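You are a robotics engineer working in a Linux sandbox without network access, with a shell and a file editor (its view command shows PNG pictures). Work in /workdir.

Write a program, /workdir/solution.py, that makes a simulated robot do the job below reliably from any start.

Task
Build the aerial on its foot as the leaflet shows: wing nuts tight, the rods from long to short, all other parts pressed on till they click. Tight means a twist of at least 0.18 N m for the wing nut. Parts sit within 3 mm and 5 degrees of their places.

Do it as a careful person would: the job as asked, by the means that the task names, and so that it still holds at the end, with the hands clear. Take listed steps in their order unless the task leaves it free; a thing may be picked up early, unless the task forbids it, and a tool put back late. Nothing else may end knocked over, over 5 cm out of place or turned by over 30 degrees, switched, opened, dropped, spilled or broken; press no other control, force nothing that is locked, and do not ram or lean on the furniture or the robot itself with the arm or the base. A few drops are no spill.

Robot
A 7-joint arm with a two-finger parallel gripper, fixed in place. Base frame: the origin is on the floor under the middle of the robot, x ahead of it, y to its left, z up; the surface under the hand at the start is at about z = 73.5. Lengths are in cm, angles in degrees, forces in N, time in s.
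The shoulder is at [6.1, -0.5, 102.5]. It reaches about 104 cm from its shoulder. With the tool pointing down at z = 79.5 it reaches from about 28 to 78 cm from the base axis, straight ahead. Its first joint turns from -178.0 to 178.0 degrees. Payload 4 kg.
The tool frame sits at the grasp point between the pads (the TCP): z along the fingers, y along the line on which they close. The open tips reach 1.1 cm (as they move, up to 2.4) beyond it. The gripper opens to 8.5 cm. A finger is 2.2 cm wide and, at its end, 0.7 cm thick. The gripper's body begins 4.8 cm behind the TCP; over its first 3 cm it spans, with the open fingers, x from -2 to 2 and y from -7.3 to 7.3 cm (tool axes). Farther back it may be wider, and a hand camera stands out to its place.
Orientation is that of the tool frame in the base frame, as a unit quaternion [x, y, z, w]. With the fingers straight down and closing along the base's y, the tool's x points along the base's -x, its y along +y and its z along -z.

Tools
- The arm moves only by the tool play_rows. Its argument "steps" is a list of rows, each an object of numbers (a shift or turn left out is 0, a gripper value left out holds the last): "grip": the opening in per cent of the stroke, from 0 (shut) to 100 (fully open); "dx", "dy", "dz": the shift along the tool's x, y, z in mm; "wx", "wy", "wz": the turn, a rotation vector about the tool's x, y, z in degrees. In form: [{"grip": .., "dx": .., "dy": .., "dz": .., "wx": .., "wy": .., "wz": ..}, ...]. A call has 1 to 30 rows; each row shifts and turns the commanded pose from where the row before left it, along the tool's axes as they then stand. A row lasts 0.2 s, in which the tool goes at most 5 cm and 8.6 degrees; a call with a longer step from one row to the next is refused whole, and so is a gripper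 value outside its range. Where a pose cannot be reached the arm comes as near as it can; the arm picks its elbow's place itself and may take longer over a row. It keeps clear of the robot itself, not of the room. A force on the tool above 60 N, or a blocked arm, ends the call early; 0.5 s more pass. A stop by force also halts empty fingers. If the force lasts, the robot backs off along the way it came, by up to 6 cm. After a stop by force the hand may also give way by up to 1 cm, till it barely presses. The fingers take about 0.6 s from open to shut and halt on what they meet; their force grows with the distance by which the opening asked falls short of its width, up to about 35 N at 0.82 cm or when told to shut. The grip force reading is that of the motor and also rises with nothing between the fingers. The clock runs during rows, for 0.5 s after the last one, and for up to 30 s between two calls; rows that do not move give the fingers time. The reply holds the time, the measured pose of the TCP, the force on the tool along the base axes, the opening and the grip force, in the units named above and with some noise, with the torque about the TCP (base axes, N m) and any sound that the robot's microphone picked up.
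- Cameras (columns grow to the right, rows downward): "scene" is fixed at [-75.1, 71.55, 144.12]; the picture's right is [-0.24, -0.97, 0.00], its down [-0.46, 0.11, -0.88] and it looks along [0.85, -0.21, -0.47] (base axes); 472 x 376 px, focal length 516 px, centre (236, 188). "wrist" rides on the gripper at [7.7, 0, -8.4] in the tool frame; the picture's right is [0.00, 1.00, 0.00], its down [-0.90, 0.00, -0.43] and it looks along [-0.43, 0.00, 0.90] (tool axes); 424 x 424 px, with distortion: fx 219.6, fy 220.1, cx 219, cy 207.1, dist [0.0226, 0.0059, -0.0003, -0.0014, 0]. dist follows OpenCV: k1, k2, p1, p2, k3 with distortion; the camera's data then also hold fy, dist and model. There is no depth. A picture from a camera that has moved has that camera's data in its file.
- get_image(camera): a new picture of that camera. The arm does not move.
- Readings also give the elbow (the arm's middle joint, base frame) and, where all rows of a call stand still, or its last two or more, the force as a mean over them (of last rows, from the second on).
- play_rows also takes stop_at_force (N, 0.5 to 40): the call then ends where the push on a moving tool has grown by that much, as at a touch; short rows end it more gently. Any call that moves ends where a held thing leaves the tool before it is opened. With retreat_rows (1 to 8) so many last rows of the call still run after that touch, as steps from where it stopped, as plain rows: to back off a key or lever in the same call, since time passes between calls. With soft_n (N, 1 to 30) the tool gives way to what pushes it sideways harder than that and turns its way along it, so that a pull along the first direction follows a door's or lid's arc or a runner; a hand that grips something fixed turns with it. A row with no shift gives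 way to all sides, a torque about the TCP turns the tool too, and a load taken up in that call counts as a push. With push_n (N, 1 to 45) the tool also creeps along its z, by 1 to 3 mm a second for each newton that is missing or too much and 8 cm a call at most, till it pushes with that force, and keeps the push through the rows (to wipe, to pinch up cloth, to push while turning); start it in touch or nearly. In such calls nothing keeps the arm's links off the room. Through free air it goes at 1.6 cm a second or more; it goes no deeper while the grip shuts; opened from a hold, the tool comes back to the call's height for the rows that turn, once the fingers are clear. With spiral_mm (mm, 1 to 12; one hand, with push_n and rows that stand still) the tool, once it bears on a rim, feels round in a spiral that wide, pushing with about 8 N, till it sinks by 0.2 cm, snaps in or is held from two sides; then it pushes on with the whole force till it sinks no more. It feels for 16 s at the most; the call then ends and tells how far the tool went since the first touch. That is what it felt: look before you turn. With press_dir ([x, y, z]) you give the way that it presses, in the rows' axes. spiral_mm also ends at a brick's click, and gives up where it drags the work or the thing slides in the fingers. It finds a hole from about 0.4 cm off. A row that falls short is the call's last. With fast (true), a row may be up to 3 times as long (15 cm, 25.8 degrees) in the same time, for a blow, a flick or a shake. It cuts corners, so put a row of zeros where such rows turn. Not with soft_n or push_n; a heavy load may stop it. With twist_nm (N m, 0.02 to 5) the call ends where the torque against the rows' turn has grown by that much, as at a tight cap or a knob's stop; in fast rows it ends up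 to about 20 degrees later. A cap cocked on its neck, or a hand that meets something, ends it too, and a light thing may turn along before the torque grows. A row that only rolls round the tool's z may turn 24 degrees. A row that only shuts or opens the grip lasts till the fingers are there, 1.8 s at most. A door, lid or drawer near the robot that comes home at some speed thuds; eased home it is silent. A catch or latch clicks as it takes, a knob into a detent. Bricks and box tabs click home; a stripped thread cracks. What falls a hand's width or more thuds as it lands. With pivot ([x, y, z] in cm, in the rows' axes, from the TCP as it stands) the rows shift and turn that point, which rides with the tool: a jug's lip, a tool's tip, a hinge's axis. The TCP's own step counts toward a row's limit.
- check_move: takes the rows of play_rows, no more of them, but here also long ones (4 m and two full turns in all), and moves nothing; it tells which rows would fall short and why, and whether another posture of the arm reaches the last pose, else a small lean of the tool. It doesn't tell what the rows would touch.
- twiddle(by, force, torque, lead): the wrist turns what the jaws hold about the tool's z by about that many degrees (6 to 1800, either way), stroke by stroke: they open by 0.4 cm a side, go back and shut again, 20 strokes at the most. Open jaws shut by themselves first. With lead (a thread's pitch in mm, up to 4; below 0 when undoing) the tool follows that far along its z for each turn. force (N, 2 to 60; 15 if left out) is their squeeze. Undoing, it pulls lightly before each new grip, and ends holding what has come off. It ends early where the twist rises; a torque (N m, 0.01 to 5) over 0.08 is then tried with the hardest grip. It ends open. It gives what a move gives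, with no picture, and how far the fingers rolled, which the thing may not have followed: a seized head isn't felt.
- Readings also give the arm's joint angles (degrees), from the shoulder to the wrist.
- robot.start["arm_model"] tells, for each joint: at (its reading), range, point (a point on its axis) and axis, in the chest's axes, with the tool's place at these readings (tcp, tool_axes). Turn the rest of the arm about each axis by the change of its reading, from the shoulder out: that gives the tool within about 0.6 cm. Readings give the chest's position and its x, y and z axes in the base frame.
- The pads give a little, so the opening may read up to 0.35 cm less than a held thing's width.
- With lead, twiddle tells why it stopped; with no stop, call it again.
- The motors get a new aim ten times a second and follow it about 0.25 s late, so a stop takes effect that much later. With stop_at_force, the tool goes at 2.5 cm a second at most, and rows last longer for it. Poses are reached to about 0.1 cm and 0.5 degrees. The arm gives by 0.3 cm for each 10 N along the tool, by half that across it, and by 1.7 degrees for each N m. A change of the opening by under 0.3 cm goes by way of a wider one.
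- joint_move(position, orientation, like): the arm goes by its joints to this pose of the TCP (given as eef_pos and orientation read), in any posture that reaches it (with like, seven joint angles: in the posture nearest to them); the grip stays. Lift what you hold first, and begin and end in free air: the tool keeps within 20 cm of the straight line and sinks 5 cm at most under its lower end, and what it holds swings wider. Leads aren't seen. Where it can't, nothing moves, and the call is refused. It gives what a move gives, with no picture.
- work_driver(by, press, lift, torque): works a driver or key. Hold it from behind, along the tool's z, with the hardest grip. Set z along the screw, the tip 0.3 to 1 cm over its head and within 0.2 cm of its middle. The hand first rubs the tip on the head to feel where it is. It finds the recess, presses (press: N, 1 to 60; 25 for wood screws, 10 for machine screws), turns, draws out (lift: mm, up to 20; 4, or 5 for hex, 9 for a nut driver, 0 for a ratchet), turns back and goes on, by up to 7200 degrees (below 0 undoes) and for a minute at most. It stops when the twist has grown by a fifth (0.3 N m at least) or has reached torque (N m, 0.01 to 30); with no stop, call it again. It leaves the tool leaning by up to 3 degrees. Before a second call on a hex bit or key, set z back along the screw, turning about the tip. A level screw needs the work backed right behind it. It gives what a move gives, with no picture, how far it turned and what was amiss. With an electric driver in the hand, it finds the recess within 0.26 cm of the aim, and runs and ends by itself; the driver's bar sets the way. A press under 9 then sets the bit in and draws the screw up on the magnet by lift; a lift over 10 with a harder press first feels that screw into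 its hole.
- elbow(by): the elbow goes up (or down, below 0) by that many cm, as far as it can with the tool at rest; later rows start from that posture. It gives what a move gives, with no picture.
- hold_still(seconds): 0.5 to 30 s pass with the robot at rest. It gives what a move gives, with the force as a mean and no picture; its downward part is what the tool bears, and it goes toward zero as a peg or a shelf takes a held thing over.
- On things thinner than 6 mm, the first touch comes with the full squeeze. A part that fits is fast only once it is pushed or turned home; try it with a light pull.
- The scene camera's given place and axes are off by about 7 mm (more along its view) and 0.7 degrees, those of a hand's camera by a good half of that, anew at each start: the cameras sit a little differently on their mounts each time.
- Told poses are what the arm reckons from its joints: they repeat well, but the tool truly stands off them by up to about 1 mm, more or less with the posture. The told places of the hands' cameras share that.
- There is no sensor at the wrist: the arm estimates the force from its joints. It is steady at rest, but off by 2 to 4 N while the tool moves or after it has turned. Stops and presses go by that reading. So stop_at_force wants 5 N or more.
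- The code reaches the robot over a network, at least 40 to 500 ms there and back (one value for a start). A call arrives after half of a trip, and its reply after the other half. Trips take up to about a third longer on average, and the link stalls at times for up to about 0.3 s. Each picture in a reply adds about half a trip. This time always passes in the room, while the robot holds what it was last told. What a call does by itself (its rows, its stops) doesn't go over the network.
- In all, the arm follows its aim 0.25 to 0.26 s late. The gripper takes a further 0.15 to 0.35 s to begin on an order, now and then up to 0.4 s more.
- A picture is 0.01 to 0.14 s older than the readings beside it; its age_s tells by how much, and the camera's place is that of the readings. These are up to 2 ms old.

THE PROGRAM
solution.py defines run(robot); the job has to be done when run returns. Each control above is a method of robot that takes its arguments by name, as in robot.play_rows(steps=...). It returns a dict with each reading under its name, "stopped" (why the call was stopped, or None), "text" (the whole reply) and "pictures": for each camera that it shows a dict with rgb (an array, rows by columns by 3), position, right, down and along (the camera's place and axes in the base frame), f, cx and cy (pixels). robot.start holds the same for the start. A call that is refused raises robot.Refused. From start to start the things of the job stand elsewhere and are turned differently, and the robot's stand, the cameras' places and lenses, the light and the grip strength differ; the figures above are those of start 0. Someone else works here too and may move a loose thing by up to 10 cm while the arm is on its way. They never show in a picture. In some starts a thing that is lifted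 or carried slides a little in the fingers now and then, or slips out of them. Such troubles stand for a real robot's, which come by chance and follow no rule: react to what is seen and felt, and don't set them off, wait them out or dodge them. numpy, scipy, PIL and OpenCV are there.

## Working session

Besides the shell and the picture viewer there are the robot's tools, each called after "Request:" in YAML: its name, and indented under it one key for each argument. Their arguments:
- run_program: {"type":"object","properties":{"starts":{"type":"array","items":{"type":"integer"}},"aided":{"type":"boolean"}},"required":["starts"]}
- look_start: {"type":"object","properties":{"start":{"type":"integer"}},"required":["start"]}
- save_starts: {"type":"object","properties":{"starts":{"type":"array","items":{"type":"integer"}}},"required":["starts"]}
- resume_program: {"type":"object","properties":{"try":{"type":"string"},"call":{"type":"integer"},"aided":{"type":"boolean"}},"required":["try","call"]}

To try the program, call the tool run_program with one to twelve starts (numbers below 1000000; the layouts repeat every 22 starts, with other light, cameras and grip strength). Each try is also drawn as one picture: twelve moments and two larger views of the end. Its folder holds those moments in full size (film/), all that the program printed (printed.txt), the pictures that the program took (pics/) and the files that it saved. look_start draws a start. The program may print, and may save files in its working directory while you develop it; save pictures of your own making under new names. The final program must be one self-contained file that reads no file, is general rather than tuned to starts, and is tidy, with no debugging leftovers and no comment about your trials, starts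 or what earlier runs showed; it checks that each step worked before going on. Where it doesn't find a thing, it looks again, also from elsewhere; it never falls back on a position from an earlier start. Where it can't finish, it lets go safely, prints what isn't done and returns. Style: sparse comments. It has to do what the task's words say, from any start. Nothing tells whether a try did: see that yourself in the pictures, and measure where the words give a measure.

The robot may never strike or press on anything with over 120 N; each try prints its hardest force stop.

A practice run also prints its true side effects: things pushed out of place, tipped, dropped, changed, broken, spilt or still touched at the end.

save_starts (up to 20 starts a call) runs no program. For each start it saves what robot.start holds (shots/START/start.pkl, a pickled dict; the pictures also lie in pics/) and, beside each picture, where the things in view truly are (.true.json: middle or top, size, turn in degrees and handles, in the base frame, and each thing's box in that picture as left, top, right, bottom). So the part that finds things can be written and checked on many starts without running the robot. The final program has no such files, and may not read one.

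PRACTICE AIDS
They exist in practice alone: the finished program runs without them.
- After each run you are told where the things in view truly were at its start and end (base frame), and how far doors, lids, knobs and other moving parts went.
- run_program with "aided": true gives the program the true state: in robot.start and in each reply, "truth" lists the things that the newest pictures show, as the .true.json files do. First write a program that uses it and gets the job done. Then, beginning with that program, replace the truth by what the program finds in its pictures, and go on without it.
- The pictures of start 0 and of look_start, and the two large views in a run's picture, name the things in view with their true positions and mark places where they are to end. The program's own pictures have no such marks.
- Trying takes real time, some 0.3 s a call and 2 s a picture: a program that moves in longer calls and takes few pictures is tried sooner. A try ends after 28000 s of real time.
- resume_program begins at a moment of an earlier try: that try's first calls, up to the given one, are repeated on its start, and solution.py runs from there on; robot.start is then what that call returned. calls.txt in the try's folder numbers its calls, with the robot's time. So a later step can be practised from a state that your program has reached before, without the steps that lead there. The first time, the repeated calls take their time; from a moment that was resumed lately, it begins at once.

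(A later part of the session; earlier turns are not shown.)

```bash
cd /workdir && cat src/c_arm.py src/d_parts.py
```

```text
# ---------------------------------------------------------------- arm

WRIST, REACH, FULL_OPEN = 31, 72.5, 8.5


class Trouble(Exception):
    """A step did not work out."""


def tip(width):
    """How far the fingertips reach beyond the TCP at this opening."""
    return np.sqrt(5.7 ** 2 - (width / 2 - .6) ** 2) - 3.3


@functools.lru_cache
def hand_boxes(width):
    """Pads, links, body, wrist and cameras, in the tool frame."""
    w, t = width / 2, tip(width)
    boxes = [box((-1.1, s * w, t - 3.8), (1.1, s * (w + .72), t)) for s in SIDES]
    for s in SIDES:
        knuckle = (0, s * (5.6 + .16 * w), -6.4 - .56 * w)
        boxes += [box((-.8, s * (w + .7), t - 5), (.8, s * (w + 1.45), t - 1)),
                  bar((0, s * (w + 1.6), t - 4.7), knuckle, 1.4, .75),
                  bar((0, s * (w + .7), t - 4), (0, s * 1.3, -7.7), 1.95, .55)]
    return np.array(boxes + [box((-2, -6.3 - .24 * w, -9.5), (2, 6.3 + .24 * w, -5.8)),
                             box((-2, -3, -7), (2, 3, -4.8)),
                             box((-3.8, -4.2, -14), (3.8, 4.2, -6.8)),
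                             box((-4.6, -4.6, -36), (4.6, 4.6, -14)),
                             box((4, -4.7, -17.5), (8, 4.7, -13.5)),
                             pose((7.7, 0, -8.5), -25.5 * Y) @ box((-4.5, -2.2, -3), (2.2, 2.2, .4))])


def pointing_down(place, yaw, pitch=0):
    """A tool pose whose camera looks towards yaw."""
    return pose(place, yaw * Z) @ turn((180 - pitch) * Y)


class Arm:
    def __init__(self, robot):
        self.robot, self.reading, self.heard = robot, robot.start, ''
        self.camera = Camera()
        model = robot.start['arm_model']
        chest = frame(robot.start['chest position'], *robot.start['chest axes'][1:])
        self.zero = np.array(model['at'])
        self.limits = np.transpose(model['range']) - np.outer(SIDES, (14, 8, 14, 4, 14, 6, 15))
        self.hinges = apply(chest, model['point'])
        self.axes = unit(model['axis'] @ chest[:3, :3].T)
        self.tool_at_zero = chest @ frame(model['tcp'], *model['tool_axes'][1:])
        self.shoulder = np.r_[self.hinges[0, :2], self.hinges[1, 2]]
        self.aim = self.pose
        self.eye = inv(self.pose) @ told_place(robot.start['pictures']['wrist'])

    @property
    def pose(self):
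        return pose(self.reading['eef_pos'], Rotation.from_quat(self.reading['orientation']).as_rotvec(degrees=True))

    @property
    def width(self):
        return self.reading['width']

    @property
    def joints(self):
        return np.array(self.reading['joint angles'])

    @property
    def wound(self):
        """How far a tool that points down is turned anticlockwise from having its camera on the far side."""
        return wrap(bearing(self.pose[:3, 0]) - bearing(self.wrist(self.pose)))

    def forward(self, joints):
        """The tool's pose at these joint angles, and the Jacobian there."""
        T, hinges, axes = np.eye(4), [], []
        for hinge, axis, by in zip(self.hinges, self.axes, joints - self.zero):
            hinges.append(apply(T, hinge))
            axes.append(T[:3, :3] @ axis)
            about = turn(by * axis)
            T = T @ moved_to(about, hinge - apply(about, hinge))
        T = T @ self.tool_at_zero
        return T, np.c_[np.cross(axes, T[:3, 3] - hinges), 30 * np.array(axes)].T

    def solve(self, T, joints):
        """Joint angles for T that keep the third one as given."""
        for _ in range(25):
            now, jacobian = self.forward(joints)
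            error = np.r_[T[:3, 3] - now[:3, 3], 30 * np.radians(rotation_of(T @ inv(now)))]
            if norm(error) < .05:
                return wrap(joints)
            jacobian[:, 2] = 0
            step = np.degrees(jacobian.T @ np.linalg.solve(jacobian @ jacobian.T + np.eye(6), error))
            joints = joints + step * min(1, 25 / abs(step).max())
        return None

    def wrist(self, T):
        return T[:3, 3] - WRIST * T[:3, 2] - self.shoulder

    def reaches(self, T):
        wrist = self.wrist(T)
        return norm(wrist) < REACH and norm(wrist[:2]) > 26

    def pulled_in(self, T):
        """T, moved towards the robot as far as its reach demands."""
        wrist = self.wrist(T)
        excess = norm(wrist[:2]) - np.sqrt((REACH - .7) ** 2 - wrist[2] ** 2)
        return pose(-max(excess, 0) * unit(wrist * (1, 1, 0))) @ T

    def posture(self, T):
        """Joint angles for T with the elbow up and the joints clear of their stops, or None."""
        heading, options = bearing(self.wrist(T)), []
        for third in (0, -15, 15, -30, 30, -45, 45):
            joints = self.solve(T, np.array([heading, 40, third, 80, 0, 60, bearing(T[:3, 0]) - heading]))
            spare = -1 if joints is None else np.minimum(joints - self.limits[0], self.limits[1] - joints).min()
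            if spare > 0:
                options.append((abs(third) - 3 * min(spare, 8), joints))
            if spare > 8:
                break
        return min(options, key=first, default=(0, None))[1]

    def call(self, name, **arguments):
        """Runs one of the robot's controls and returns why it stopped, if it did."""
        try:
            self.reading = getattr(self.robot, name)(**arguments)
        except self.robot.Refused as why:
            raise Trouble(f'a move was refused ({why})') from None
        self.heard += str(self.reading.get('heard', ''))
        return self.reading['stopped']

    def play(self, way, **options):
        """Plays the rows that lead through these poses and returns why it stopped, if it did."""
        steps = [inv(A) @ B for A, B in zip(way, way[1:])]
        rows = [dict(zip(('dx', 'dy', 'dz', 'wx', 'wy', 'wz'), np.r_[10 * D[:3, 3], rotation_of(D)].tolist()))
                for D in steps]
        for i in range(0, len(rows), 30):
            stopped = self.call('play_rows', steps=rows[i:i + 30], **options)
            if stopped:
                break
        self.aim = self.pose if stopped or apart(self.pose, way[-1])[0] > 1 else way[-1]
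        return stopped

    def go(self, *poses, step=3.5):
        stopped = self.play(stepped([self.aim, *poses], step))
        if stopped or apart(self.pose, poses[-1])[0] > 1:
            raise Trouble(stopped or 'a move fell short')

    def roll(self, degrees, place, step=22.6, **options):
        """Rolls the tool about its fingers on its way to a place."""
        T, shares = self.aim, np.linspace(0, 1, int(abs(degrees) / step) + 2)
        return self.play([pose(s * (place - T[:3, 3])) @ T @ turn(s * degrees * Z) for s in shares], **options)

    def jump(self, T, joints):
        """Goes to T by the joints, in stages where the tool would stray far from the straight line."""
        halfway = (self.joints + joints) / 2
        middle = self.forward(halfway)[0]
        if apart(middle, between(self.pose, T, .5))[0] > 14 or middle[2, 3] < min(self.pose[2, 3], T[2, 3]) - 3.5:
            self.jump(middle, halfway)
            return self.jump(T, joints)
        stopped = self.call('joint_move', position=T[:3, 3].tolist(), like=joints.tolist(),
                            orientation=Rotation.from_matrix(T[:3, :3]).as_quat().tolist())
        self.aim = self.pose if stopped else T
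        if stopped:
            raise Trouble(stopped)

    def feel(self, shift, step=.1, until=None):
        """Shifts the tool till it meets something or hears until; returns the way that is left."""
        way, end, before = unit(shift), pose(shift) @ self.aim, np.inf
        while True:
            stopped = self.play(stepped([self.aim, end], step), stop_at_force=5.5 + 5 * step)
            left = (end - self.pose)[:3, 3] @ way
            if not stopped:
                return left
            if 'as much as was asked' not in stopped:
                raise Trouble(stopped)
            self.aim = pose(-left * way) @ end
            # The force reading is noisy, so only a second stop at the same place counts.
            if left > before - .04 or left < .02 or (until and until in self.heard):
                return left
            before = left

    def grip(self, width):
        """Orders this opening, waits till the fingers stand and returns the opening reached."""
        before = np.inf
        for _ in range(4):
            self.call('play_rows', steps=[{'grip': float(min(100 * width / FULL_OPEN, 100))}])
            squeezing = width < self.width and self.reading['gripper_force'] > 12
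            if abs(self.width - width) < .08 or abs(self.width - before) < .03 or squeezing:
                break
            before = self.width
        return self.width

    def twist(self):
        """The torque about the vertical, at rest."""
        self.call('hold_still', seconds=.5)
        return self.reading['torque'][2]

    def shot(self, carried=()):
        picture = self.robot.get_image(camera='wrist')['pictures']['wrist']
        tool = told_place(picture) @ inv(self.eye)
        return Shot(picture, self.camera, tool, hand_boxes(self.width)[:-3], [p.boxes for p in carried])


# ---------------------------------------------------------------- parts

class Kind:
    """How one sort of part looks, may lie, can be held and goes on.

    cues: blobs, each with the point of the part that it marks. rests: the part's directions
    that may point up. grips: middle, closing axis and width; the first is used to mount it,
    with the fingertips at height tips. tubes: middle and width of round places to hold it by.
    stroke: how far above its seat it can first touch.
    """

    def __init__(self, name, shape, cues, rests, grips, tips, stroke, clicks=False, tubes=(), probe=None):
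        self.name, self.shape, self.cues, self.rests = name, shape, cues, rests
        self.grips = [(np.array(middle, float), axis, width) for middle, axis, width in grips]
        self.tips, self.stroke, self.clicks = tips, stroke, clicks
        self.tubes, self.probe = tubes, probe or shape


def rod_kind(name, length):
    tubes = [((0, y, ROD_AXIS), .7) for y in (-5.3, -3.4, 3.4, 5.3)]
    return Kind(name, rod_shape(length), [(BLACK, 1.4 * Z)], (Z, X, -Z), [(1.5 * Z, X, 1.8)],
                tips=1.05, stroke=.85, clicks=True, tubes=tubes, probe=rod_shape(11, ends=0))


saddle = Kind('saddle', SADDLE, [(BLUE, .5 * Z)], (Z, unit(.2 * Y - Z), X),
              [(.4 * Z, X, 3.6)], tips=.15, stroke=4.3)
boom = Kind('boom', BOOM, [(RED, (19.6, 0, 1))], (Z, Y, -Y),
            [((-1.8, 0, .75), axis, 1.5) for axis in (Y, Z)], tips=.3, stroke=2.)
plate = Kind('clamp plate', PLATE, [(HOLE, (0, 2.5, .9))], (Z,),
             [(.45 * Z, X, 2.2)], tips=.18, stroke=2.)
nut = Kind('wing nut', NUT, [(HOLE, Z), (STEEL, Z)], (Z,),
           [(1.1 * Z, X, 2.95), (.7 * Z, Y, 1.35)], tips=.45, stroke=1.1)
dipole = Kind('dipole', DIPOLE, [(PALE, 1.8 * Z)], (Z, -Z, X), [(1.7 * Z, X, 3.6)], tips=1.05, stroke=.85,
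              clicks=True, tubes=[((x, y, 1.22), .6) for x in (-1.4, 1.4) for y in (-4.2, 4.2)])
balun = Kind('balun', BALUN, [(GREEN, Z)], (Z, X, Y, -Z),
             [(Z, X, 1.9), (Z, Y, 2.9), (Z, Z, 2)], tips=1.15, stroke=.9, clicks=True)
cover = Kind('cover', COVER, [(ORANGE, .75 * Z)], (Z, X, Y),
             [(.75 * Z, X, 3.6), (.75 * Z, Y, 4.6)], tips=.3, stroke=1.1, clicks=True)
reflector = rod_kind('reflector', 25)
long_rod = rod_kind('long rod', 18)
medium_rod = rod_kind('medium rod', 15.5)
short_rod = rod_kind('short rod', 13)
RODS = reflector, long_rod, medium_rod, short_rod
FAMILIES = (saddle,), (cover,), (balun,), (boom,), RODS, (dipole,), (plate,), (nut,)

# The leaflet's steps: each part and its seat in the foot's frame, x towards the red cap.
LEAFLET = [(saddle, (0, 0, 6.6)), (boom, (0, 0, 7.4)), (plate, (0, 0, 8.9)),
           (nut, (0, -2.5, 9.8)), (nut, (0, 2.5, 9.8)),
           (dipole, (-14.2, 0, 8.07)), (reflector, (-20, 0, 8.07)),
           (balun, (-14.2, 0, 9.67)), (cover, (-14.2, 0, 10.57)),
           (long_rod, (-8.8, 0, 8.07)), (long_rod, (-4.6, 0, 8.07)),
           (medium_rod, (4.6, 0, 8.07)), (medium_rod, (9, 0, 8.07)),
           (short_rod, (13.4, 0, 8.07)), (short_rod, (17.8, 0, 8.07))]


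class Part:
    def __init__(self, kind, T, score=1.):
        self.kind, self.pose, self.score = kind, T, score

    @property
    def boxes(self):
        return self.pose @ self.kind.shape.solids

    @property
    def middle(self):
        return apply(self.pose, self.kind.shape.middle)


# ---------------------------------------------------------------- bench

TABLE_HEIGHT, BOARD_THICKNESS = 73.5, 1.1
DOUBTFUL, LIKELY, SURE = .36, .48, .6
STAND = box((-25, -15, 0), (15, 15, 108))


def largest_patch(mask, points):
    mask = cv2.morphologyEx(mask.astype(np.uint8), cv2.MORPH_OPEN, np.ones((3, 3)))
    contours = cv2.findContours(mask, cv2.RETR_EXTERNAL, cv2.CHAIN_APPROX_SIMPLE)[0]
    contour = max(contours, key=cv2.contourArea, default=np.zeros((1, 1, 2), int))[:, 0]
    return points[contour[:, 1], contour[:, 0], :2].astype(np.float32)


class Bench:
    """What is known of the board, the leaflet, the aerial and the loose parts."""

    def __init__(self):
        self.level = TABLE_HEIGHT + BOARD_THICKNESS
        self.foot, self.board, self.surveys = None, None, 0
        self.leaflet, self.mounted, self.loose, self.carried, self.mistaken = [], [], [], [], []

    @property
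    def todo(self):
        return [(kind, place) for kind, place in LEAFLET
                if not any(p.kind is kind and np.allclose(p.pose[:3, 3], place) for p in self.mounted)]

    def landmarks(self):
        """Shapes, their poses on the foot and what hides them; the last shows best how the foot is turned."""
        parts = [p for p in self.mounted if p.kind in (saddle, boom)][-1:]
        return [(FOOT, np.eye(4), joined([p.boxes for p in self.mounted])),
                *[(p.kind.shape, p.pose, joined([q.boxes for q in self.mounted if q is not p])) for p in parts]]

    def spot_foot(self, shot):
        shape, base, hiding = self.landmarks()[-1]
        fits = []
        for seed in blobs(shot, DISC, self.level + 1):
            facing = bearing(seed) - 90 if self.foot is None else bearing(self.foot[:3, 0])
            rough = Fit(FOOT, slid(FOOT, pose(seed - Z, facing * Z), shot, 3.5)[1], [shot])
            if rough.score > .25:
                turns = [rough.pose @ turn(yaw * Z) for yaw in range(-90, 90, 3)]
                T = max((slid(shape, T @ base, shot, .4, [T @ hiding]) for T in turns), key=first)[1]
                fit = Fit(shape, T, [shot], FLAT, [T @ inv(base) @ hiding])
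                fits.append((fit.score * min(rough.share / .7, 1), fit.pose @ inv(base)))
        score, T = max(fits, key=first, default=(0, None))
        log('foot', *[f[0] for f in fits]) #DEV
        self.foot = T if score > LIKELY else self.foot
        return score > LIKELY

    def track_foot(self, shot):
        """Follows small shifts of the foot; tells whether it is still about where it was."""
        for shape, base, hiding in self.landmarks():
            blockers = [self.foot @ hiding]
            fit = Fit(shape, slid(shape, self.foot @ base, shot, .8, blockers)[1], [shot], FLAT, blockers)
            log('track', fit.score, fit.share, delta(inv(self.foot @ base) @ fit.pose)) #DEV
            if fit.share > .25 and fit.score < DOUBTFUL:
                return False
        if fit.share > .25:
            self.foot = fit.pose @ inv(base)
        return True

    def sits(self, part, shots):
        """Whether the shots agree with a part being in its place on the aerial."""
        T = self.foot @ part.pose
        fit = Fit(part.kind.shape, T, shots, FLAT, [self.aerial([p for p in self.mounted if p is not part])])
        log('sits', part.kind.name, fit.score, fit.share, delta(inv(T) @ fit.pose)) #DEV
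        return fit.share < .3 or fit.score > DOUBTFUL - .08 and np.less(apart(T, fit.pose), (.3, 5)).all()

    def map_board(self, shot):
        points, tone = shot.from_above(self.level, 62, .3)
        tone = blur(tone, .7)
        seen = shot.sees(points.reshape(-1, 3)).reshape(tone.shape[:2])
        beige = seen & (tone[..., 0] > -.7) & (abs(tone[..., 1]) < .1) & (abs(tone[..., 2]) < .06)
        flat = apply(inv(self.foot), points)
        (u, v), size, yaw = cv2.minAreaRect(largest_patch(beige, flat))
        if size[0] < size[1]:
            size, yaw = size[::-1], yaw + 90
        half = np.array(size) / 2
        frame = self.foot @ pose((u, v, 0), wrap(yaw, 180) * Z)
        self.board = frame @ box((*-half, -BOARD_THICKNESS), (*half, 0))

        flat = apply(inv(frame), points)
        paper = seen & (tone[..., 0] > -.2) & (tone[..., 1] > .04) & (abs(flat[..., 1] - half[1] - 11) < 10)
        rim = cv2.approxPolyDP(cv2.convexHull(largest_patch(paper & (abs(flat[..., 0]) < half[0]), flat)), 1, True)
        edges = [(a, b) for a, b in zip(rim[:, 0], np.roll(rim[:, 0], -1, 0)) if abs(b[0] - a[0]) > 25]
        whole_side = half * (-1, 1) + (0, 3), half + (0, 3)
        a, b = min(edges, key=lambda e: e[0][1] + e[1][1], default=whole_side)
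        foot = frame @ pose((*(a + b) / 2, 0), wrap(bearing(b - a), 180) * Z)
        reach = norm(b - a) / 2 + 1
        self.leaflet = [[foot @ turn(-28 * X) @ box((-reach, 0, -1), (reach, 15, 30))]]

    def inside(self, points):
        """How far points lie inside the board's edges, along its length and its width."""
        return (1 - abs(apply(inv(self.board), points)[..., :2])) * norm(self.board[:3, :2], axis=0)

    def levels(self, point):
        inside = self.inside(point).min()
        on_foot = norm((point - self.foot[:3, 3])[:2]) < 7.5
        options = (0, inside > -2), (-BOARD_THICKNESS, inside < 2), (DISC_HEIGHT, on_foot)
        return [self.level + z for z, possible in options if possible]

    def ground(self):
        table = self.board @ box((-2, -1.1, -5), (2, 4, -1))
        return np.array([self.board, table])

    def aerial(self, mounted=None):
        parts = self.mounted if mounted is None else mounted
        return self.foot @ joined([FOOT.solids, *[p.boxes for p in parts]])

    def fixtures(self, mounted=None):
        return joined([[STAND], *self.leaflet, *([] if self.foot is None else [self.aerial(mounted)])])

    def clutter(self, but=None):
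        return joined([p.boxes for p in self.loose if p is not but])

    def wanted(self, kinds):
        """How many parts of these kinds are still to be mounted and not on record."""
        needed = sum(kind in kinds for kind, _ in self.todo)
        return needed - sum(p.kind in kinds for p in self.loose + self.carried)

    def search(self, shots, other_shots=(), least=DOUBTFUL):
        """Puts the missing parts that the shots show on record."""
        for family in FAMILIES:
            if self.wanted(family) > 0:
                found = self.spot(family, self.wanted(family), shots, other_shots)
                log('search', *found) if len(shots) == 1 else 0 #DEV
                self.loose += [p for p in found if p.score > least]

    def review(self, shot, near):
        """Strikes parts near a point from the record where the shot shows them gone."""
        for part in list(self.loose):
            if 0 < norm(part.middle - near) < 17:
                fit = Fit(part.kind.shape, part.pose, [shot], FLAT, [self.fixtures(), self.clutter(part)], (4, 2))
                if fit.share > .7 and fit.score < DOUBTFUL - .08:
                    log('gone', part, fit.score) #DEV
                    self.loose.remove(part)

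    def confirm(self, part, shots):
        """Measures a part afresh; strikes it from the record if it is not there."""
        family = next(f for f in FAMILIES if part.kind in f)
        blockers = [self.fixtures(), self.clutter(part)]
        guesses = [slid(part.kind.probe, part.pose, shots[0], .7, blockers)[1]]
        if part.kind is not boom:
            anchor = part.kind.shape.middle
            guesses += self.guesses(part.kind, apply(guesses[0], anchor), anchor, shots[0], blockers)
        found = self.identify(family, guesses, shots, blockers)
        log('confirm', part, found) #DEV
        if found.score < DOUBTFUL:
            self.loose.remove(part)
            self.mistaken.append(part)
            return False
        part.kind, part.pose, part.score = found.kind, found.pose, found.score
        return True

    def spot(self, family, count, shots, other_shots):
        seeds = [(norm((seed - shot.place[:3, 3])[:2]), seed, anchor, shot)
                 for shot in shots for cue, anchor in family[0].cues for seed in blobs(shot, cue, self.level + 1)
                 if (self.inside(seed) > (-25, -14)).all() and apply(inv(self.board), seed)[1] > -1.03]
        found, tried = [], np.zeros((0, 3))
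        for _, seed, anchor, shot in sorted(seeds, key=first):
            sure = [p.boxes for p in found if p.score > SURE]
            blockers = [self.fixtures(), self.clutter(), *sure]
            if len(sure) >= count:
                break
            if (norm(tried - seed, axis=1) < .6).sum() > 1:
                continue
            if shot.sees(shot.at_height(seed, self.level) + .35 * circle(4), blockers).all():
                tried = np.vstack([tried, seed])
                others = [s for s in (*shots, *other_shots) if s is not shot and s.sees(seed[None], blockers)[0]]
                views = [shot] + sorted(others, key=lambda s: norm(s.place[:3, 3] - seed))[:2]
                part = self.identify(family, self.guesses(family[0], seed, anchor, shot, blockers), views, blockers)
                part.score -= .12 * sum(p.kind in family and norm(p.middle - part.middle) < 1.5 for p in self.mistaken)
                found.append(part)
        kept = []
        for part in sorted(found, key=lambda p: -p.score):
            if part.score > DOUBTFUL and gap(part.boxes, joined([self.clutter(), *[p.boxes for p in kept]])) > -.25:
                kept.append(part)
        self.spare = kept[count:] #DEV
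        return kept[:count]

    def guesses(self, kind, seed, anchor, shot, blockers):
        """Rough poses of a part whose anchor shows at the seed, for each way it may lie."""
        span = norm(kind.probe.corners - anchor, axis=1).max()
        inside = self.inside(seed)
        k = inside.argmin()
        outward = unit(self.board[:3, k]) * np.sign(apply(inv(self.board), seed)[k])
        leans = (0, 17, 34) if abs(inside[k]) < 2.5 and 2 < span < 5 else (0,)
        best = []
        for up, lean in itertools.product(kind.rests, leans):
            lying = turn(swing(up, Z) if up[2] > -1 else 180 * Y)
            half_turn = abs(up[2]) == 1 and not np.any(anchor[:2])
            tried = []
            for yaw in np.arange(0, 180 if half_turn else 360, np.clip(30 / span, 2, 12)):
                T = turn(lean * np.cross(Z, outward)) @ turn(yaw * Z) @ lying
                height = apply(T, anchor)[2] - apply(T, kind.probe.corners)[:, 2].min()
                place = shot.at_height(seed, np.mean(self.levels(seed)) + height)
                tried.append(slid(kind.probe, moved_to(T, place - apply(T, anchor)), shot, .6, blockers))
            best.append(max(tried, key=first))
        top = max(best, key=first)[0]
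        return [T for match, T in best if match > max(.22, .7 * top)]

    def could_lean(self, boxes, blockers):
        """Whether a part in this pose has the board's edge or another thing to lean on."""
        inside = self.inside(corners(boxes)).min(1)
        propped = inside.min() < .5 and inside.max() > -.5 or gap(boxes, joined(blockers)) < .3
        return propped and abs(gap(boxes, joined([self.ground(), *blockers]))) < .6

    def settle(self, shape, guess, shots, blockers):
        """The best fit near a guess: flat on the board or table unless it clearly leans."""
        free = Fit(shape, guess, shots, FREE, blockers, (6, 4, 3, 3, 2, 2))
        starts = [T for T in (free.pose, guess) if abs(T[2, :3]).max() > np.cos(np.radians(12))]
        fits = [(free.score - (.04 if self.could_lean(free.pose @ shape.solids, blockers) else .3), free)]
        for T in starts[:1]:
            middle = apply(T, shape.middle)
            level = T @ turn(swing(np.round(T[2, :3]), T[2, :3]))
            level = pose(middle - apply(level, shape.middle)) @ level
            for z in self.levels(middle):
                drop = z - apply(level, shape.corners)[:, 2].min()
                place = shots[0].at_height(middle, middle[2] + drop)
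                flat = Fit(shape, pose(place - middle) @ level, shots, FLAT, blockers, (3, 2, 2))
                fits.append((flat.score, flat))
        merit, fit = max(fits, key=first)
        return merit - .03 * (fit.pose[2, 2] < .7), fit

    def identify(self, family, guesses, shots, blockers):
        """The part of a family that explains the shots best, with a score from 0 to 1."""
        if not guesses:
            return Part(family[0], np.eye(4), 0)
        merit, rough = max((self.settle(family[0].probe, T, shots, blockers) for T in guesses), key=first)
        slack = FLAT if abs(rough.pose[2, :3]).max() > .99999 else FREE
        kinds = [k for k in family if k in dict(self.todo)]
        fits = [(Fit(k.shape, rough.pose, shots, slack, blockers, (2, 2)), k) for k in kinds]
        fit, kind = max(fits, key=lambda f: f[0].evidence)
        part = Part(kind, fit.pose, merit * min(fit.share / .7, 1))
        part.fit = fit #DEV
        return part
```

```bash
cd /workdir && cat src/e_plan.py src/z_dev.py; cat mk.sh dev/util.py
```

```text
# ---------------------------------------------------------------- planning

SAFE_HEIGHT, STAND_OFF, LIFT = 14.5, 5., 2.5


class Grasp:
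    """A way to hold a part: the tool's pose in the part's frame and the width between the pads."""

    def __init__(self, hold, width, cost=0.):
        self.hold, self.width, self.cost = hold, width, cost
        self.opening, self.for_mounting = None, False

    def hand(self, spare):
        return joined([hand_boxes(self.width), hand_boxes(self.width + spare)])


def mounting_grasps(kind):
    middle, axis, width = kind.grips[0]
    return [Grasp(frame((*middle[:2], kind.tips + tip(width)), s * axis, -Z), width) for s in SIDES]


def slanting_grasps(part):
    """Grasps on the part's faces and round its tubes, from all sides that face up."""
    down = -part.pose[2, :3]
    grips = [(*grip, (.6, .3, 0, -.3), 0) for grip in part.kind.grips]
    grips += [(np.array(middle), apply(turn(a * Y), X), width, (.6, .4, .22), abs(middle[1]) / 3)
              for middle, width in part.kind.tubes for a in range(0, 180, 9)]
    for middle, axis, width, depths, cost in grips:
        straight = unit(down - axis * (axis @ down))
        for pitch in range(-60, 61, 10):
            z = apply(turn(pitch * axis), straight)
            slant = angle(z, down)
            for depth, s in itertools.product(depths, SIDES) if slant < 63 else ():
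                hold = frame(middle + (depth - tip(width)) * z, s * axis, z)
                yield Grasp(hold, width, cost + slant / 25 + 3 * (.7 - depth))


def release(shape, grasp):
    """The best way to let go of a part held so: its cost and the part's pose over level ground."""
    hand, back, options = corners(grasp.hold @ grasp.hand(.8)), -grasp.hold[:3, 2], []
    for up, slant in itertools.product((Z, X, -X, Y, -Y), (0, 13, 25)):
        resting = shape.middle @ up - (shape.corners @ up).min()
        if resting < 2.5 and up @ back > -.1:
            top = apply(turn(unit(np.cross(up, back)) * slant), up)
            floor = min((shape.corners @ top).min(), (hand @ top).min() - .13)
            fall = shape.middle @ top - floor - resting
            if fall < 1:
                options.append((8 * (up is not Z) + slant / 8 + 2 * fall, raised(turn(swing(top, Z)), -floor)))
    return min(options, key=first, default=(np.inf, None))


def lowest(boxes):
    return (boxes[:, 2, 3] - abs(boxes[:, 2, :3]).sum(1)).min()


def backed(T, distance):
    return T @ pose(-distance * Z)


def swept(poses, boxes):
    return joined([T @ boxes for T in stepped(poses, 2.5)])


def finished_aerial(steps=len(LEAFLET)):
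    return [Part(kind, pose(seat)) for kind, seat in LEAFLET[:steps]]


class Planner:
    def __init__(self, arm, bench):
        self.arm, self.bench = arm, bench

    def above(self, T, load):
        """T backed off along the fingers till the load is at a height that is safe to travel at."""
        rise = max(self.bench.level + SAFE_HEIGHT - lowest(T @ load), 0)
        back = min(rise / -T[2, 2], 15)
        return self.arm.pulled_in(raised(backed(T, back), rise + back * T[2, 2]))

    def lookout(self, T):
        """A pose above T and off to one side, for a second angle of view."""
        hand = hand_boxes(self.arm.width)
        above = self.above(T, hand)
        views = [self.arm.pulled_in(pose(8 * s * unit(T[:3, 1] * (1, 1, 0))) @ above) for s in SIDES]
        views.sort(key=lambda V: abs(norm(self.arm.wrist(V)) - 50))
        free = (V for V in views if gap(swept([V, above], hand), self.bench.fixtures()) > 1.5)
        return next((V for V in free if self.arm.posture(V) is not None), above)

    def route(self, T, load):
        """Poses and joint angles that lead to T by joint moves, clear of everything."""
        arm, here, fixtures = self.arm, self.arm.pose, self.bench.fixtures()
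        middle = between(here, T, .5)[:3, 3] - arm.shoulder
        hub = arm.shoulder + 48 * unit(middle * (1, 1, 0)) + middle[2] * Z
        detours = [[], [moved_to(here, T[:3, 3])], [moved_to(T, here[:3, 3])], [moved_to(here, hub), moved_to(T, hub)]]
        for height, detour in itertools.product((0, 7, 14), detours):
            poses = [arm.pulled_in(raised(V, height)) for V in detour] + [T]
            postures = [arm.posture(V) for V in poses]
            if all(q is not None for q in postures):
                way = joined([arm.forward(q)[0] @ load for a, b in zip([arm.joints, *postures], postures)
                              for q in np.linspace(a, b, int(abs(b - a).max() / 4) + 3)[1:-1]])
                if gap(way, fixtures, 1.) > .6 and lowest(way) > self.bench.level + 6:
                    return list(zip(poses, postures))
        raise Trouble('the arm finds no free way')

    def opening(self, part, grasp, but, mounted=None, room=.6):
        """How wide the fingers can open to take or leave the part with this grasp; 0 if they cannot."""
        arm, bench, T = self.arm, self.bench, part.pose @ grasp.hold
        if not (arm.reaches(T) and arm.reaches(backed(T, STAND_OFF))):
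            return 0
        spares = [s for s in (2.4, 1.6, 1.1, .8) if gap(T @ grasp.hand(s), bench.ground(), .2) > .1]
        fixtures, clutter = bench.fixtures(mounted), bench.clutter(but)
        if not spares or gap(T @ grasp.hand(.8), joined([fixtures, clutter]), .3) < .2:
            return 0
        held = inv(T) @ part.boxes
        above = self.above(T, joined([held, grasp.hand(0)]))
        way_out = swept([raised(T, LIFT), above], joined([held, hand_boxes(grasp.width)]))
        if gap(way_out, fixtures, 2.) < room or gap(way_out, clutter, .3) < .1:
            return 0
        for spare in spares:
            way_in = swept([above, backed(T, STAND_OFF), T], grasp.hand(spare))
            if gap(way_in, fixtures, 2.) > room and gap(way_in, clutter, .7) > spare / 4:
                reachable = all(arm.posture(V) is not None for V in (T, above))
                return grasp.width + spare if reachable else 0
        return 0

    def direct(self, part, but, mounted=None, room=.6):
        """The grasp that lets the part go straight onto the aerial, if it can be had."""
        grasps = mounting_grasps(part.kind) if part.pose[2, 2] > .999 else []
        for grasp in grasps:
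            T = part.pose @ grasp.hold
            grasp.opening, grasp.for_mounting = self.opening(part, grasp, but, mounted, room), True
            # The camera is best on the far side, or for the boom on the side of its mounting holes.
            grasp.cost = -grasp.hold[0, 0] * 9 if part.kind is boom else -T[:3, 0] @ unit(self.arm.wrist(T))
        return min((g for g in grasps if g.opening), key=lambda g: g.cost - g.opening, default=None)

    def for_moving(self, part):
        """A grasp with which the part can be laid down upright in the open, or nearer to upright."""
        shape, options = part.kind.shape, []
        ground = self.bench.ground()
        for grasp in itertools.chain(mounting_grasps(part.kind), slanting_grasps(part)):
            T = part.pose @ grasp.hold
            if T[2, 2] < -.4 and self.arm.reaches(T) and lowest(T @ grasp.hand(.8)) > lowest(ground[:1]):
                cost = release(shape, grasp)[0]
                if cost < (20 if part.pose[2, 2] < -.5 else 8):
                    options.append((cost + grasp.cost - .3 * T[:3, 0] @ unit(self.arm.wrist(T)), grasp))
        for _, grasp in sorted(options, key=first):
            if gap(grasp.hold @ hand_boxes(grasp.width + .8), shape.solids, .3) > .1:
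                grasp.opening = self.opening(part, grasp, part)
                if grasp.opening:
                    return grasp
        return None

    def free_place(self, kind, grasp):
        """A pose on the board where a held part can be let go and taken again at any later step."""
        bench, aerial, here = self.bench, finished_aerial(), self.arm.pose
        lying = release(kind.shape, grasp)[1]
        if lying is None:
            raise Trouble(f'the {kind.name} hangs too askew to be laid down')
        if kind is boom:
            aerial = bench.mounted
        things = joined([bench.fixtures(aerial), bench.clutter()])
        spots = apply(bench.board, [(u, v, 1) for u in np.linspace(-.92, .92, 33) for v in np.linspace(-.68, .8, 12)])
        spots = [s for s in spots if 34 < norm((s - self.arm.shoulder)[:2]) < 67]
        spots.sort(key=lambda s: .05 * norm(s - here[:3, 3]) - gap(box(s, s + (.1, .1, 12))[None], things, 9.))
        turns = sorted((turn(a * Z) @ lying for a in range(0, 360, 15)), key=lambda P: apart(P @ grasp.hold, here)[1])
        for spot, P in itertools.product(spots[:150], turns):
            part = Part(kind, pose(spot) @ P)
            length = P[:3, 0] if kind is boom else np.cross(P[:3, 1], Z)
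            settled = Part(kind, pose(spot, bearing(length) * Z))
            if (gap(part.boxes, things) > 2.5 and self.opening(part, grasp, None)
                    and self.direct(settled, None, aerial, 1.7)):
                return part.pose
        raise Trouble(f'there is no free place for the {kind.name}')


import os, pickle, time, traceback
NM={'saddle':'boom saddle','boom':'aerial boom','clamp plate':'clamp plate','wing nut':'wing nut','dipole':'dipole loop','balun':'balun block','cover':'dipole cover','reflector':'reflector rod','long rod':'long director rod','medium rod':'medium director rod','short rod':'short director rod'}
HT={'saddle':1.5,'boom':1.5,'clamp plate':.9,'wing nut':1.8,'dipole':2.5,'balun':2,'cover':1.5}
class DEV: truth=[]; t=0; n=0; out=None; job=None
def delta(T): return np.r_[T[:3,3],rotation_of(T)]
def show(a):
    if isinstance(a,Part):
        name=NM[a.kind.name] if a.kind else 'aerial foot'
        c=apply(a.pose,[-1.07*(a.kind is boom),0,HT.get(a.kind.name,2.2)/2 if a.kind else 5.45])
        s='<%s %.2f (%.1f,%.1f) t%.0f'%(a.kind.name[:6] if a.kind else 'foot',a.score,*c[:2],angle(a.pose[:3,2],Z))
        T=[t for t in DEV.truth if t['name']==name]
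        if T:
            t=min(T,key=lambda t:round(norm(c-t['centre'])/3)); e=c-t['centre']
            s+=' e%.2f,%.2f,%.2f y%.0f'%(*e,wrap(bearing(a.pose[:3,0])-t['yaw'],180))+(' T%d'%t['tilt'] if t['tilt'] else '')
        return s+'>'
    if isinstance(a,np.ndarray): return '['+' '.join(('%.2f'%v if abs(v)<10 else '%.0f'%v).replace('0.','.') for v in a)+']'
    if isinstance(a,float): return '%.2f'%a
    return str(a)[:110]
def log(*a):
    s='%4.0f #%d '%(DEV.t,DEV.n-1)+' '.join(show(x) for x in a)
    if DEV.out: DEV.out.write(s+'\n'); DEV.out.flush()
    elif os.environ.get('LOG'): print(s)
def state(job):
    b=job.bench; f=lambda L:[(p.kind.name,p.pose,p.score) for p in L]
    return dict(level=b.level,foot=None if b.foot is None else b.foot.copy(),board=b.board,leaflet=b.leaflet,mounted=f(b.mounted),loose=f(b.loose),carried=f(b.carried),seat=job.arm.camera.seat,white=job.arm.camera.white,hold=job.grasp and (job.grasp.hold,job.grasp.width))
class Spy:
    def __init__(s,r): s.r=r; s.start=r.start; s.Refused=r.Refused; s.calls=open('calls.log','w'); s.w=r.start['width']
    def __getattr__(s,name):
        def f(**k):
            r=getattr(s.r,name)(**k)
            if name=='get_image':
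                T=r.get('truth') or []
                DEV.truth=T+[t for t in DEV.truth if t not in T][:40]
                d=dict(r['pictures']['wrist'],truth=T,width=s.w,t=DEV.t,state=state(DEV.job),tool=told_place(r['pictures']['wrist'])@inv(DEV.job.arm.eye)); DEV.n+=1
                with open('shots.pk','ab') as o: pickle.dump(d,o)
            else:
                DEV.t=r['time']; s.w=r['width']
                o={a:b for a,b in k.items() if a not in('steps','position','orientation','like')}
                print(r['time'],name,len(k.get('steps',[])),k.get('steps',[{}])[0].get('grip',''),o or '',r['eef_pos'],'F',r['contact_force'],'T',r['torque'],'w',r['width'],r['gripper_force'],'j',[round(v) for v in r['joint angles']],r.get('heard',''),(r['stopped'] or '')[:70],'REACH' if 'out of reach' in r['text'] else '',file=s.calls,flush=True)
                if r.get('heard') and r['heard']!='snap': log('HEARD',r['heard'])
            return r
        return f
_init=Job.__init__
def _spy_init(s,r): _init(s,r); DEV.job=s
Job.__init__=_spy_init
_run=run
def run(robot):
    DEV.out=open('log.txt','w')
    try: _run(Spy(robot))
    except Exception: log('CRASH'); DEV.out.write(traceback.format_exc()); print('CRASH')
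    import resource
    log('END cpu',time.process_time(),'MB',resource.getrusage(0).ru_maxrss//1000)
#!/bin/sh
# ./mk.sh dev [extra.py] | ./mk.sh final
cd /workdir
if [ "$1" = final ]; then cat src/[a-y]_*.py | grep -v '#DEV' > solution.py; else cat src/[a-z]_*.py $2 > solution.py; fi
python3 -m py_compile solution.py && wc -l solution.py
import pickle,os,sys,time
os.environ['OMP_NUM_THREADS']='1';os.environ['OPENBLAS_NUM_THREADS']='1'
import glob
for f in sorted(glob.glob('/workdir/src/[a-z]_*.py')): exec(compile(open(f).read(),f,'exec'))
np.set_printoptions(precision=3,suppress=True,linewidth=170)
def loadshots(run,cam):
    out=[]
    for d in pickle.load(open('/workdir/runs/'+run+'/shots.pkl','rb')):
        if d['rgb'].shape[0]!=424: continue
        T=pose(d['p']); T[:3,:3]=d['R']
        s=Shot(d,cam,T,hand_boxes(d['width'])[:-3]); s.tag=d['tag']; s.truth=d['truth']; s.tool=T; s.width=d['width']; out.append(s)
    return out
def tile(ims,cols,out='/workdir/v/a.png'):
    ims=list(ims)
    while len(ims)%cols: ims.append(ims[0]*0)
    cv2.imwrite(out,np.vstack([np.hstack(ims[i:i+cols]) for i in range(0,len(ims),cols)]))
def overlay(o,size=100,px=300,c=None,text='',more=()):
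    s=o.shot; z=px/size
    if c is None: c=np.median(o.pixels,0) if len(o.pixels) else np.array([212,212])
    c=np.clip(np.round(c).astype(int)-size//2,0,424-size)
    im=cv2.resize((255*(s.rgb[c[1]:c[1]+size,c[0]:c[0]+size,::-1].clip(0,255)/255)**.7).astype(np.uint8),(px,px),interpolation=cv2.INTER_CUBIC)
    for q in (o,*more):
      for p,w in zip((q.pixels-c+.5)*z-.5,q.support): cv2.circle(im,tuple(int(v) for v in p.round()),1,(0,255,0) if w>.45 else (255,0,255),-1)
    cv2.putText(im,text or s.tag,(3,14),0,.45,(0,255,255),1)
    return im
SH={'aerial foot':FOOT,'boom saddle':SADDLE,'aerial boom':BOOM,'clamp plate':PLATE,'wing nut':NUT,'dipole loop':DIPOLE,'balun block':BALUN,'dipole cover':COVER,'reflector rod':rod_shape(25),'long director rod':rod_shape(18),'medium director rod':rod_shape(15.5),'short director rod':rod_shape(13)}
def tpose(t):
    T=pose(t['centre'][:2]+[t['foot_top_z'][0]],t['yaw']*Z)
    return T@pose(1.07*X) if t['name']=='aerial boom' else T
def brief(T): return np.r_[T[:3,3],bearing(T[:3,0]),angle(T[:3,2],Z)].round(2).tolist()
def autocal(cam,S):
    T=[tpose(t) for s in S for t in s.truth if t['name']=='aerial foot'][0]
    cam.white=np.median(sample(S[0].rgb,S[0].project(apply(T,circle(40)*9))[None])[0],0)
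    for rnd in range(2):
        fs=[Fit(FOOT,slid(FOOT,T,s,1.2)[1],[s],LEVEL) for s in S]
        T=calibrate(cam,T,[f.lines[0] for f in fs if f.score>.5])
    return T
NM={'saddle':'boom saddle','boom':'aerial boom','clamp plate':'clamp plate','wing nut':'wing nut','dipole':'dipole loop','balun':'balun block','cover':'dipole cover','reflector':'reflector rod','long rod':'long director rod','medium rod':'medium director rod','short rod':'short director rod'}
def judge(p,truth):
    c=[t for t in truth if t['name']==NM[p.kind.name]]
    if not c: return 99,0,0
    def ctr(t): return apply(p.pose,[-1.07*(p.kind is boom),0,t['size'][2]/2])
    t=min(c,key=lambda t:norm(ctr(t)-t['centre']))
    return round(float(norm(ctr(t)-t['centre'])),2),round(float(angle(p.pose[:3,2],Z))),t['tilt']

KINDS={k.name:k for k,_ in LEAFLET}
def records(run):
    f=open(glob.glob('/workdir/runs/'+run+'/shots.pk')[0],'rb'); out=[]
    while True:
        try: out.append(pickle.load(f))
        except EOFError: return out
def restore(d):
    s=d['state']; cam=Camera(); cam.seat=s['seat'].copy(); cam.white=s['white']; b=Bench()
    for k in ('level','foot','board','leaflet'): setattr(b,k,s[k])
    for k in ('mounted','loose','carried'): setattr(b,k,[Part(KINDS[n],T,sc) for n,T,sc in s[k]])
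    DEV.truth=d['truth']
    return cam,b
class FakeRobot: start=pickle.load(open('/workdir/shots/0/start.pkl','rb'))
ARM=Arm(FakeRobot)
def mkshot(d,cam):
    s=Shot(d,cam,d.get('tool',told_place(d)@inv(ARM.eye)),hand_boxes(d['width'])[:-3],[T@KINDS[n].shape.solids for n,T,_ in d['state']['carried']]); s.tag='%.0f'%d['t']; s.truth=d['truth']; return s
```

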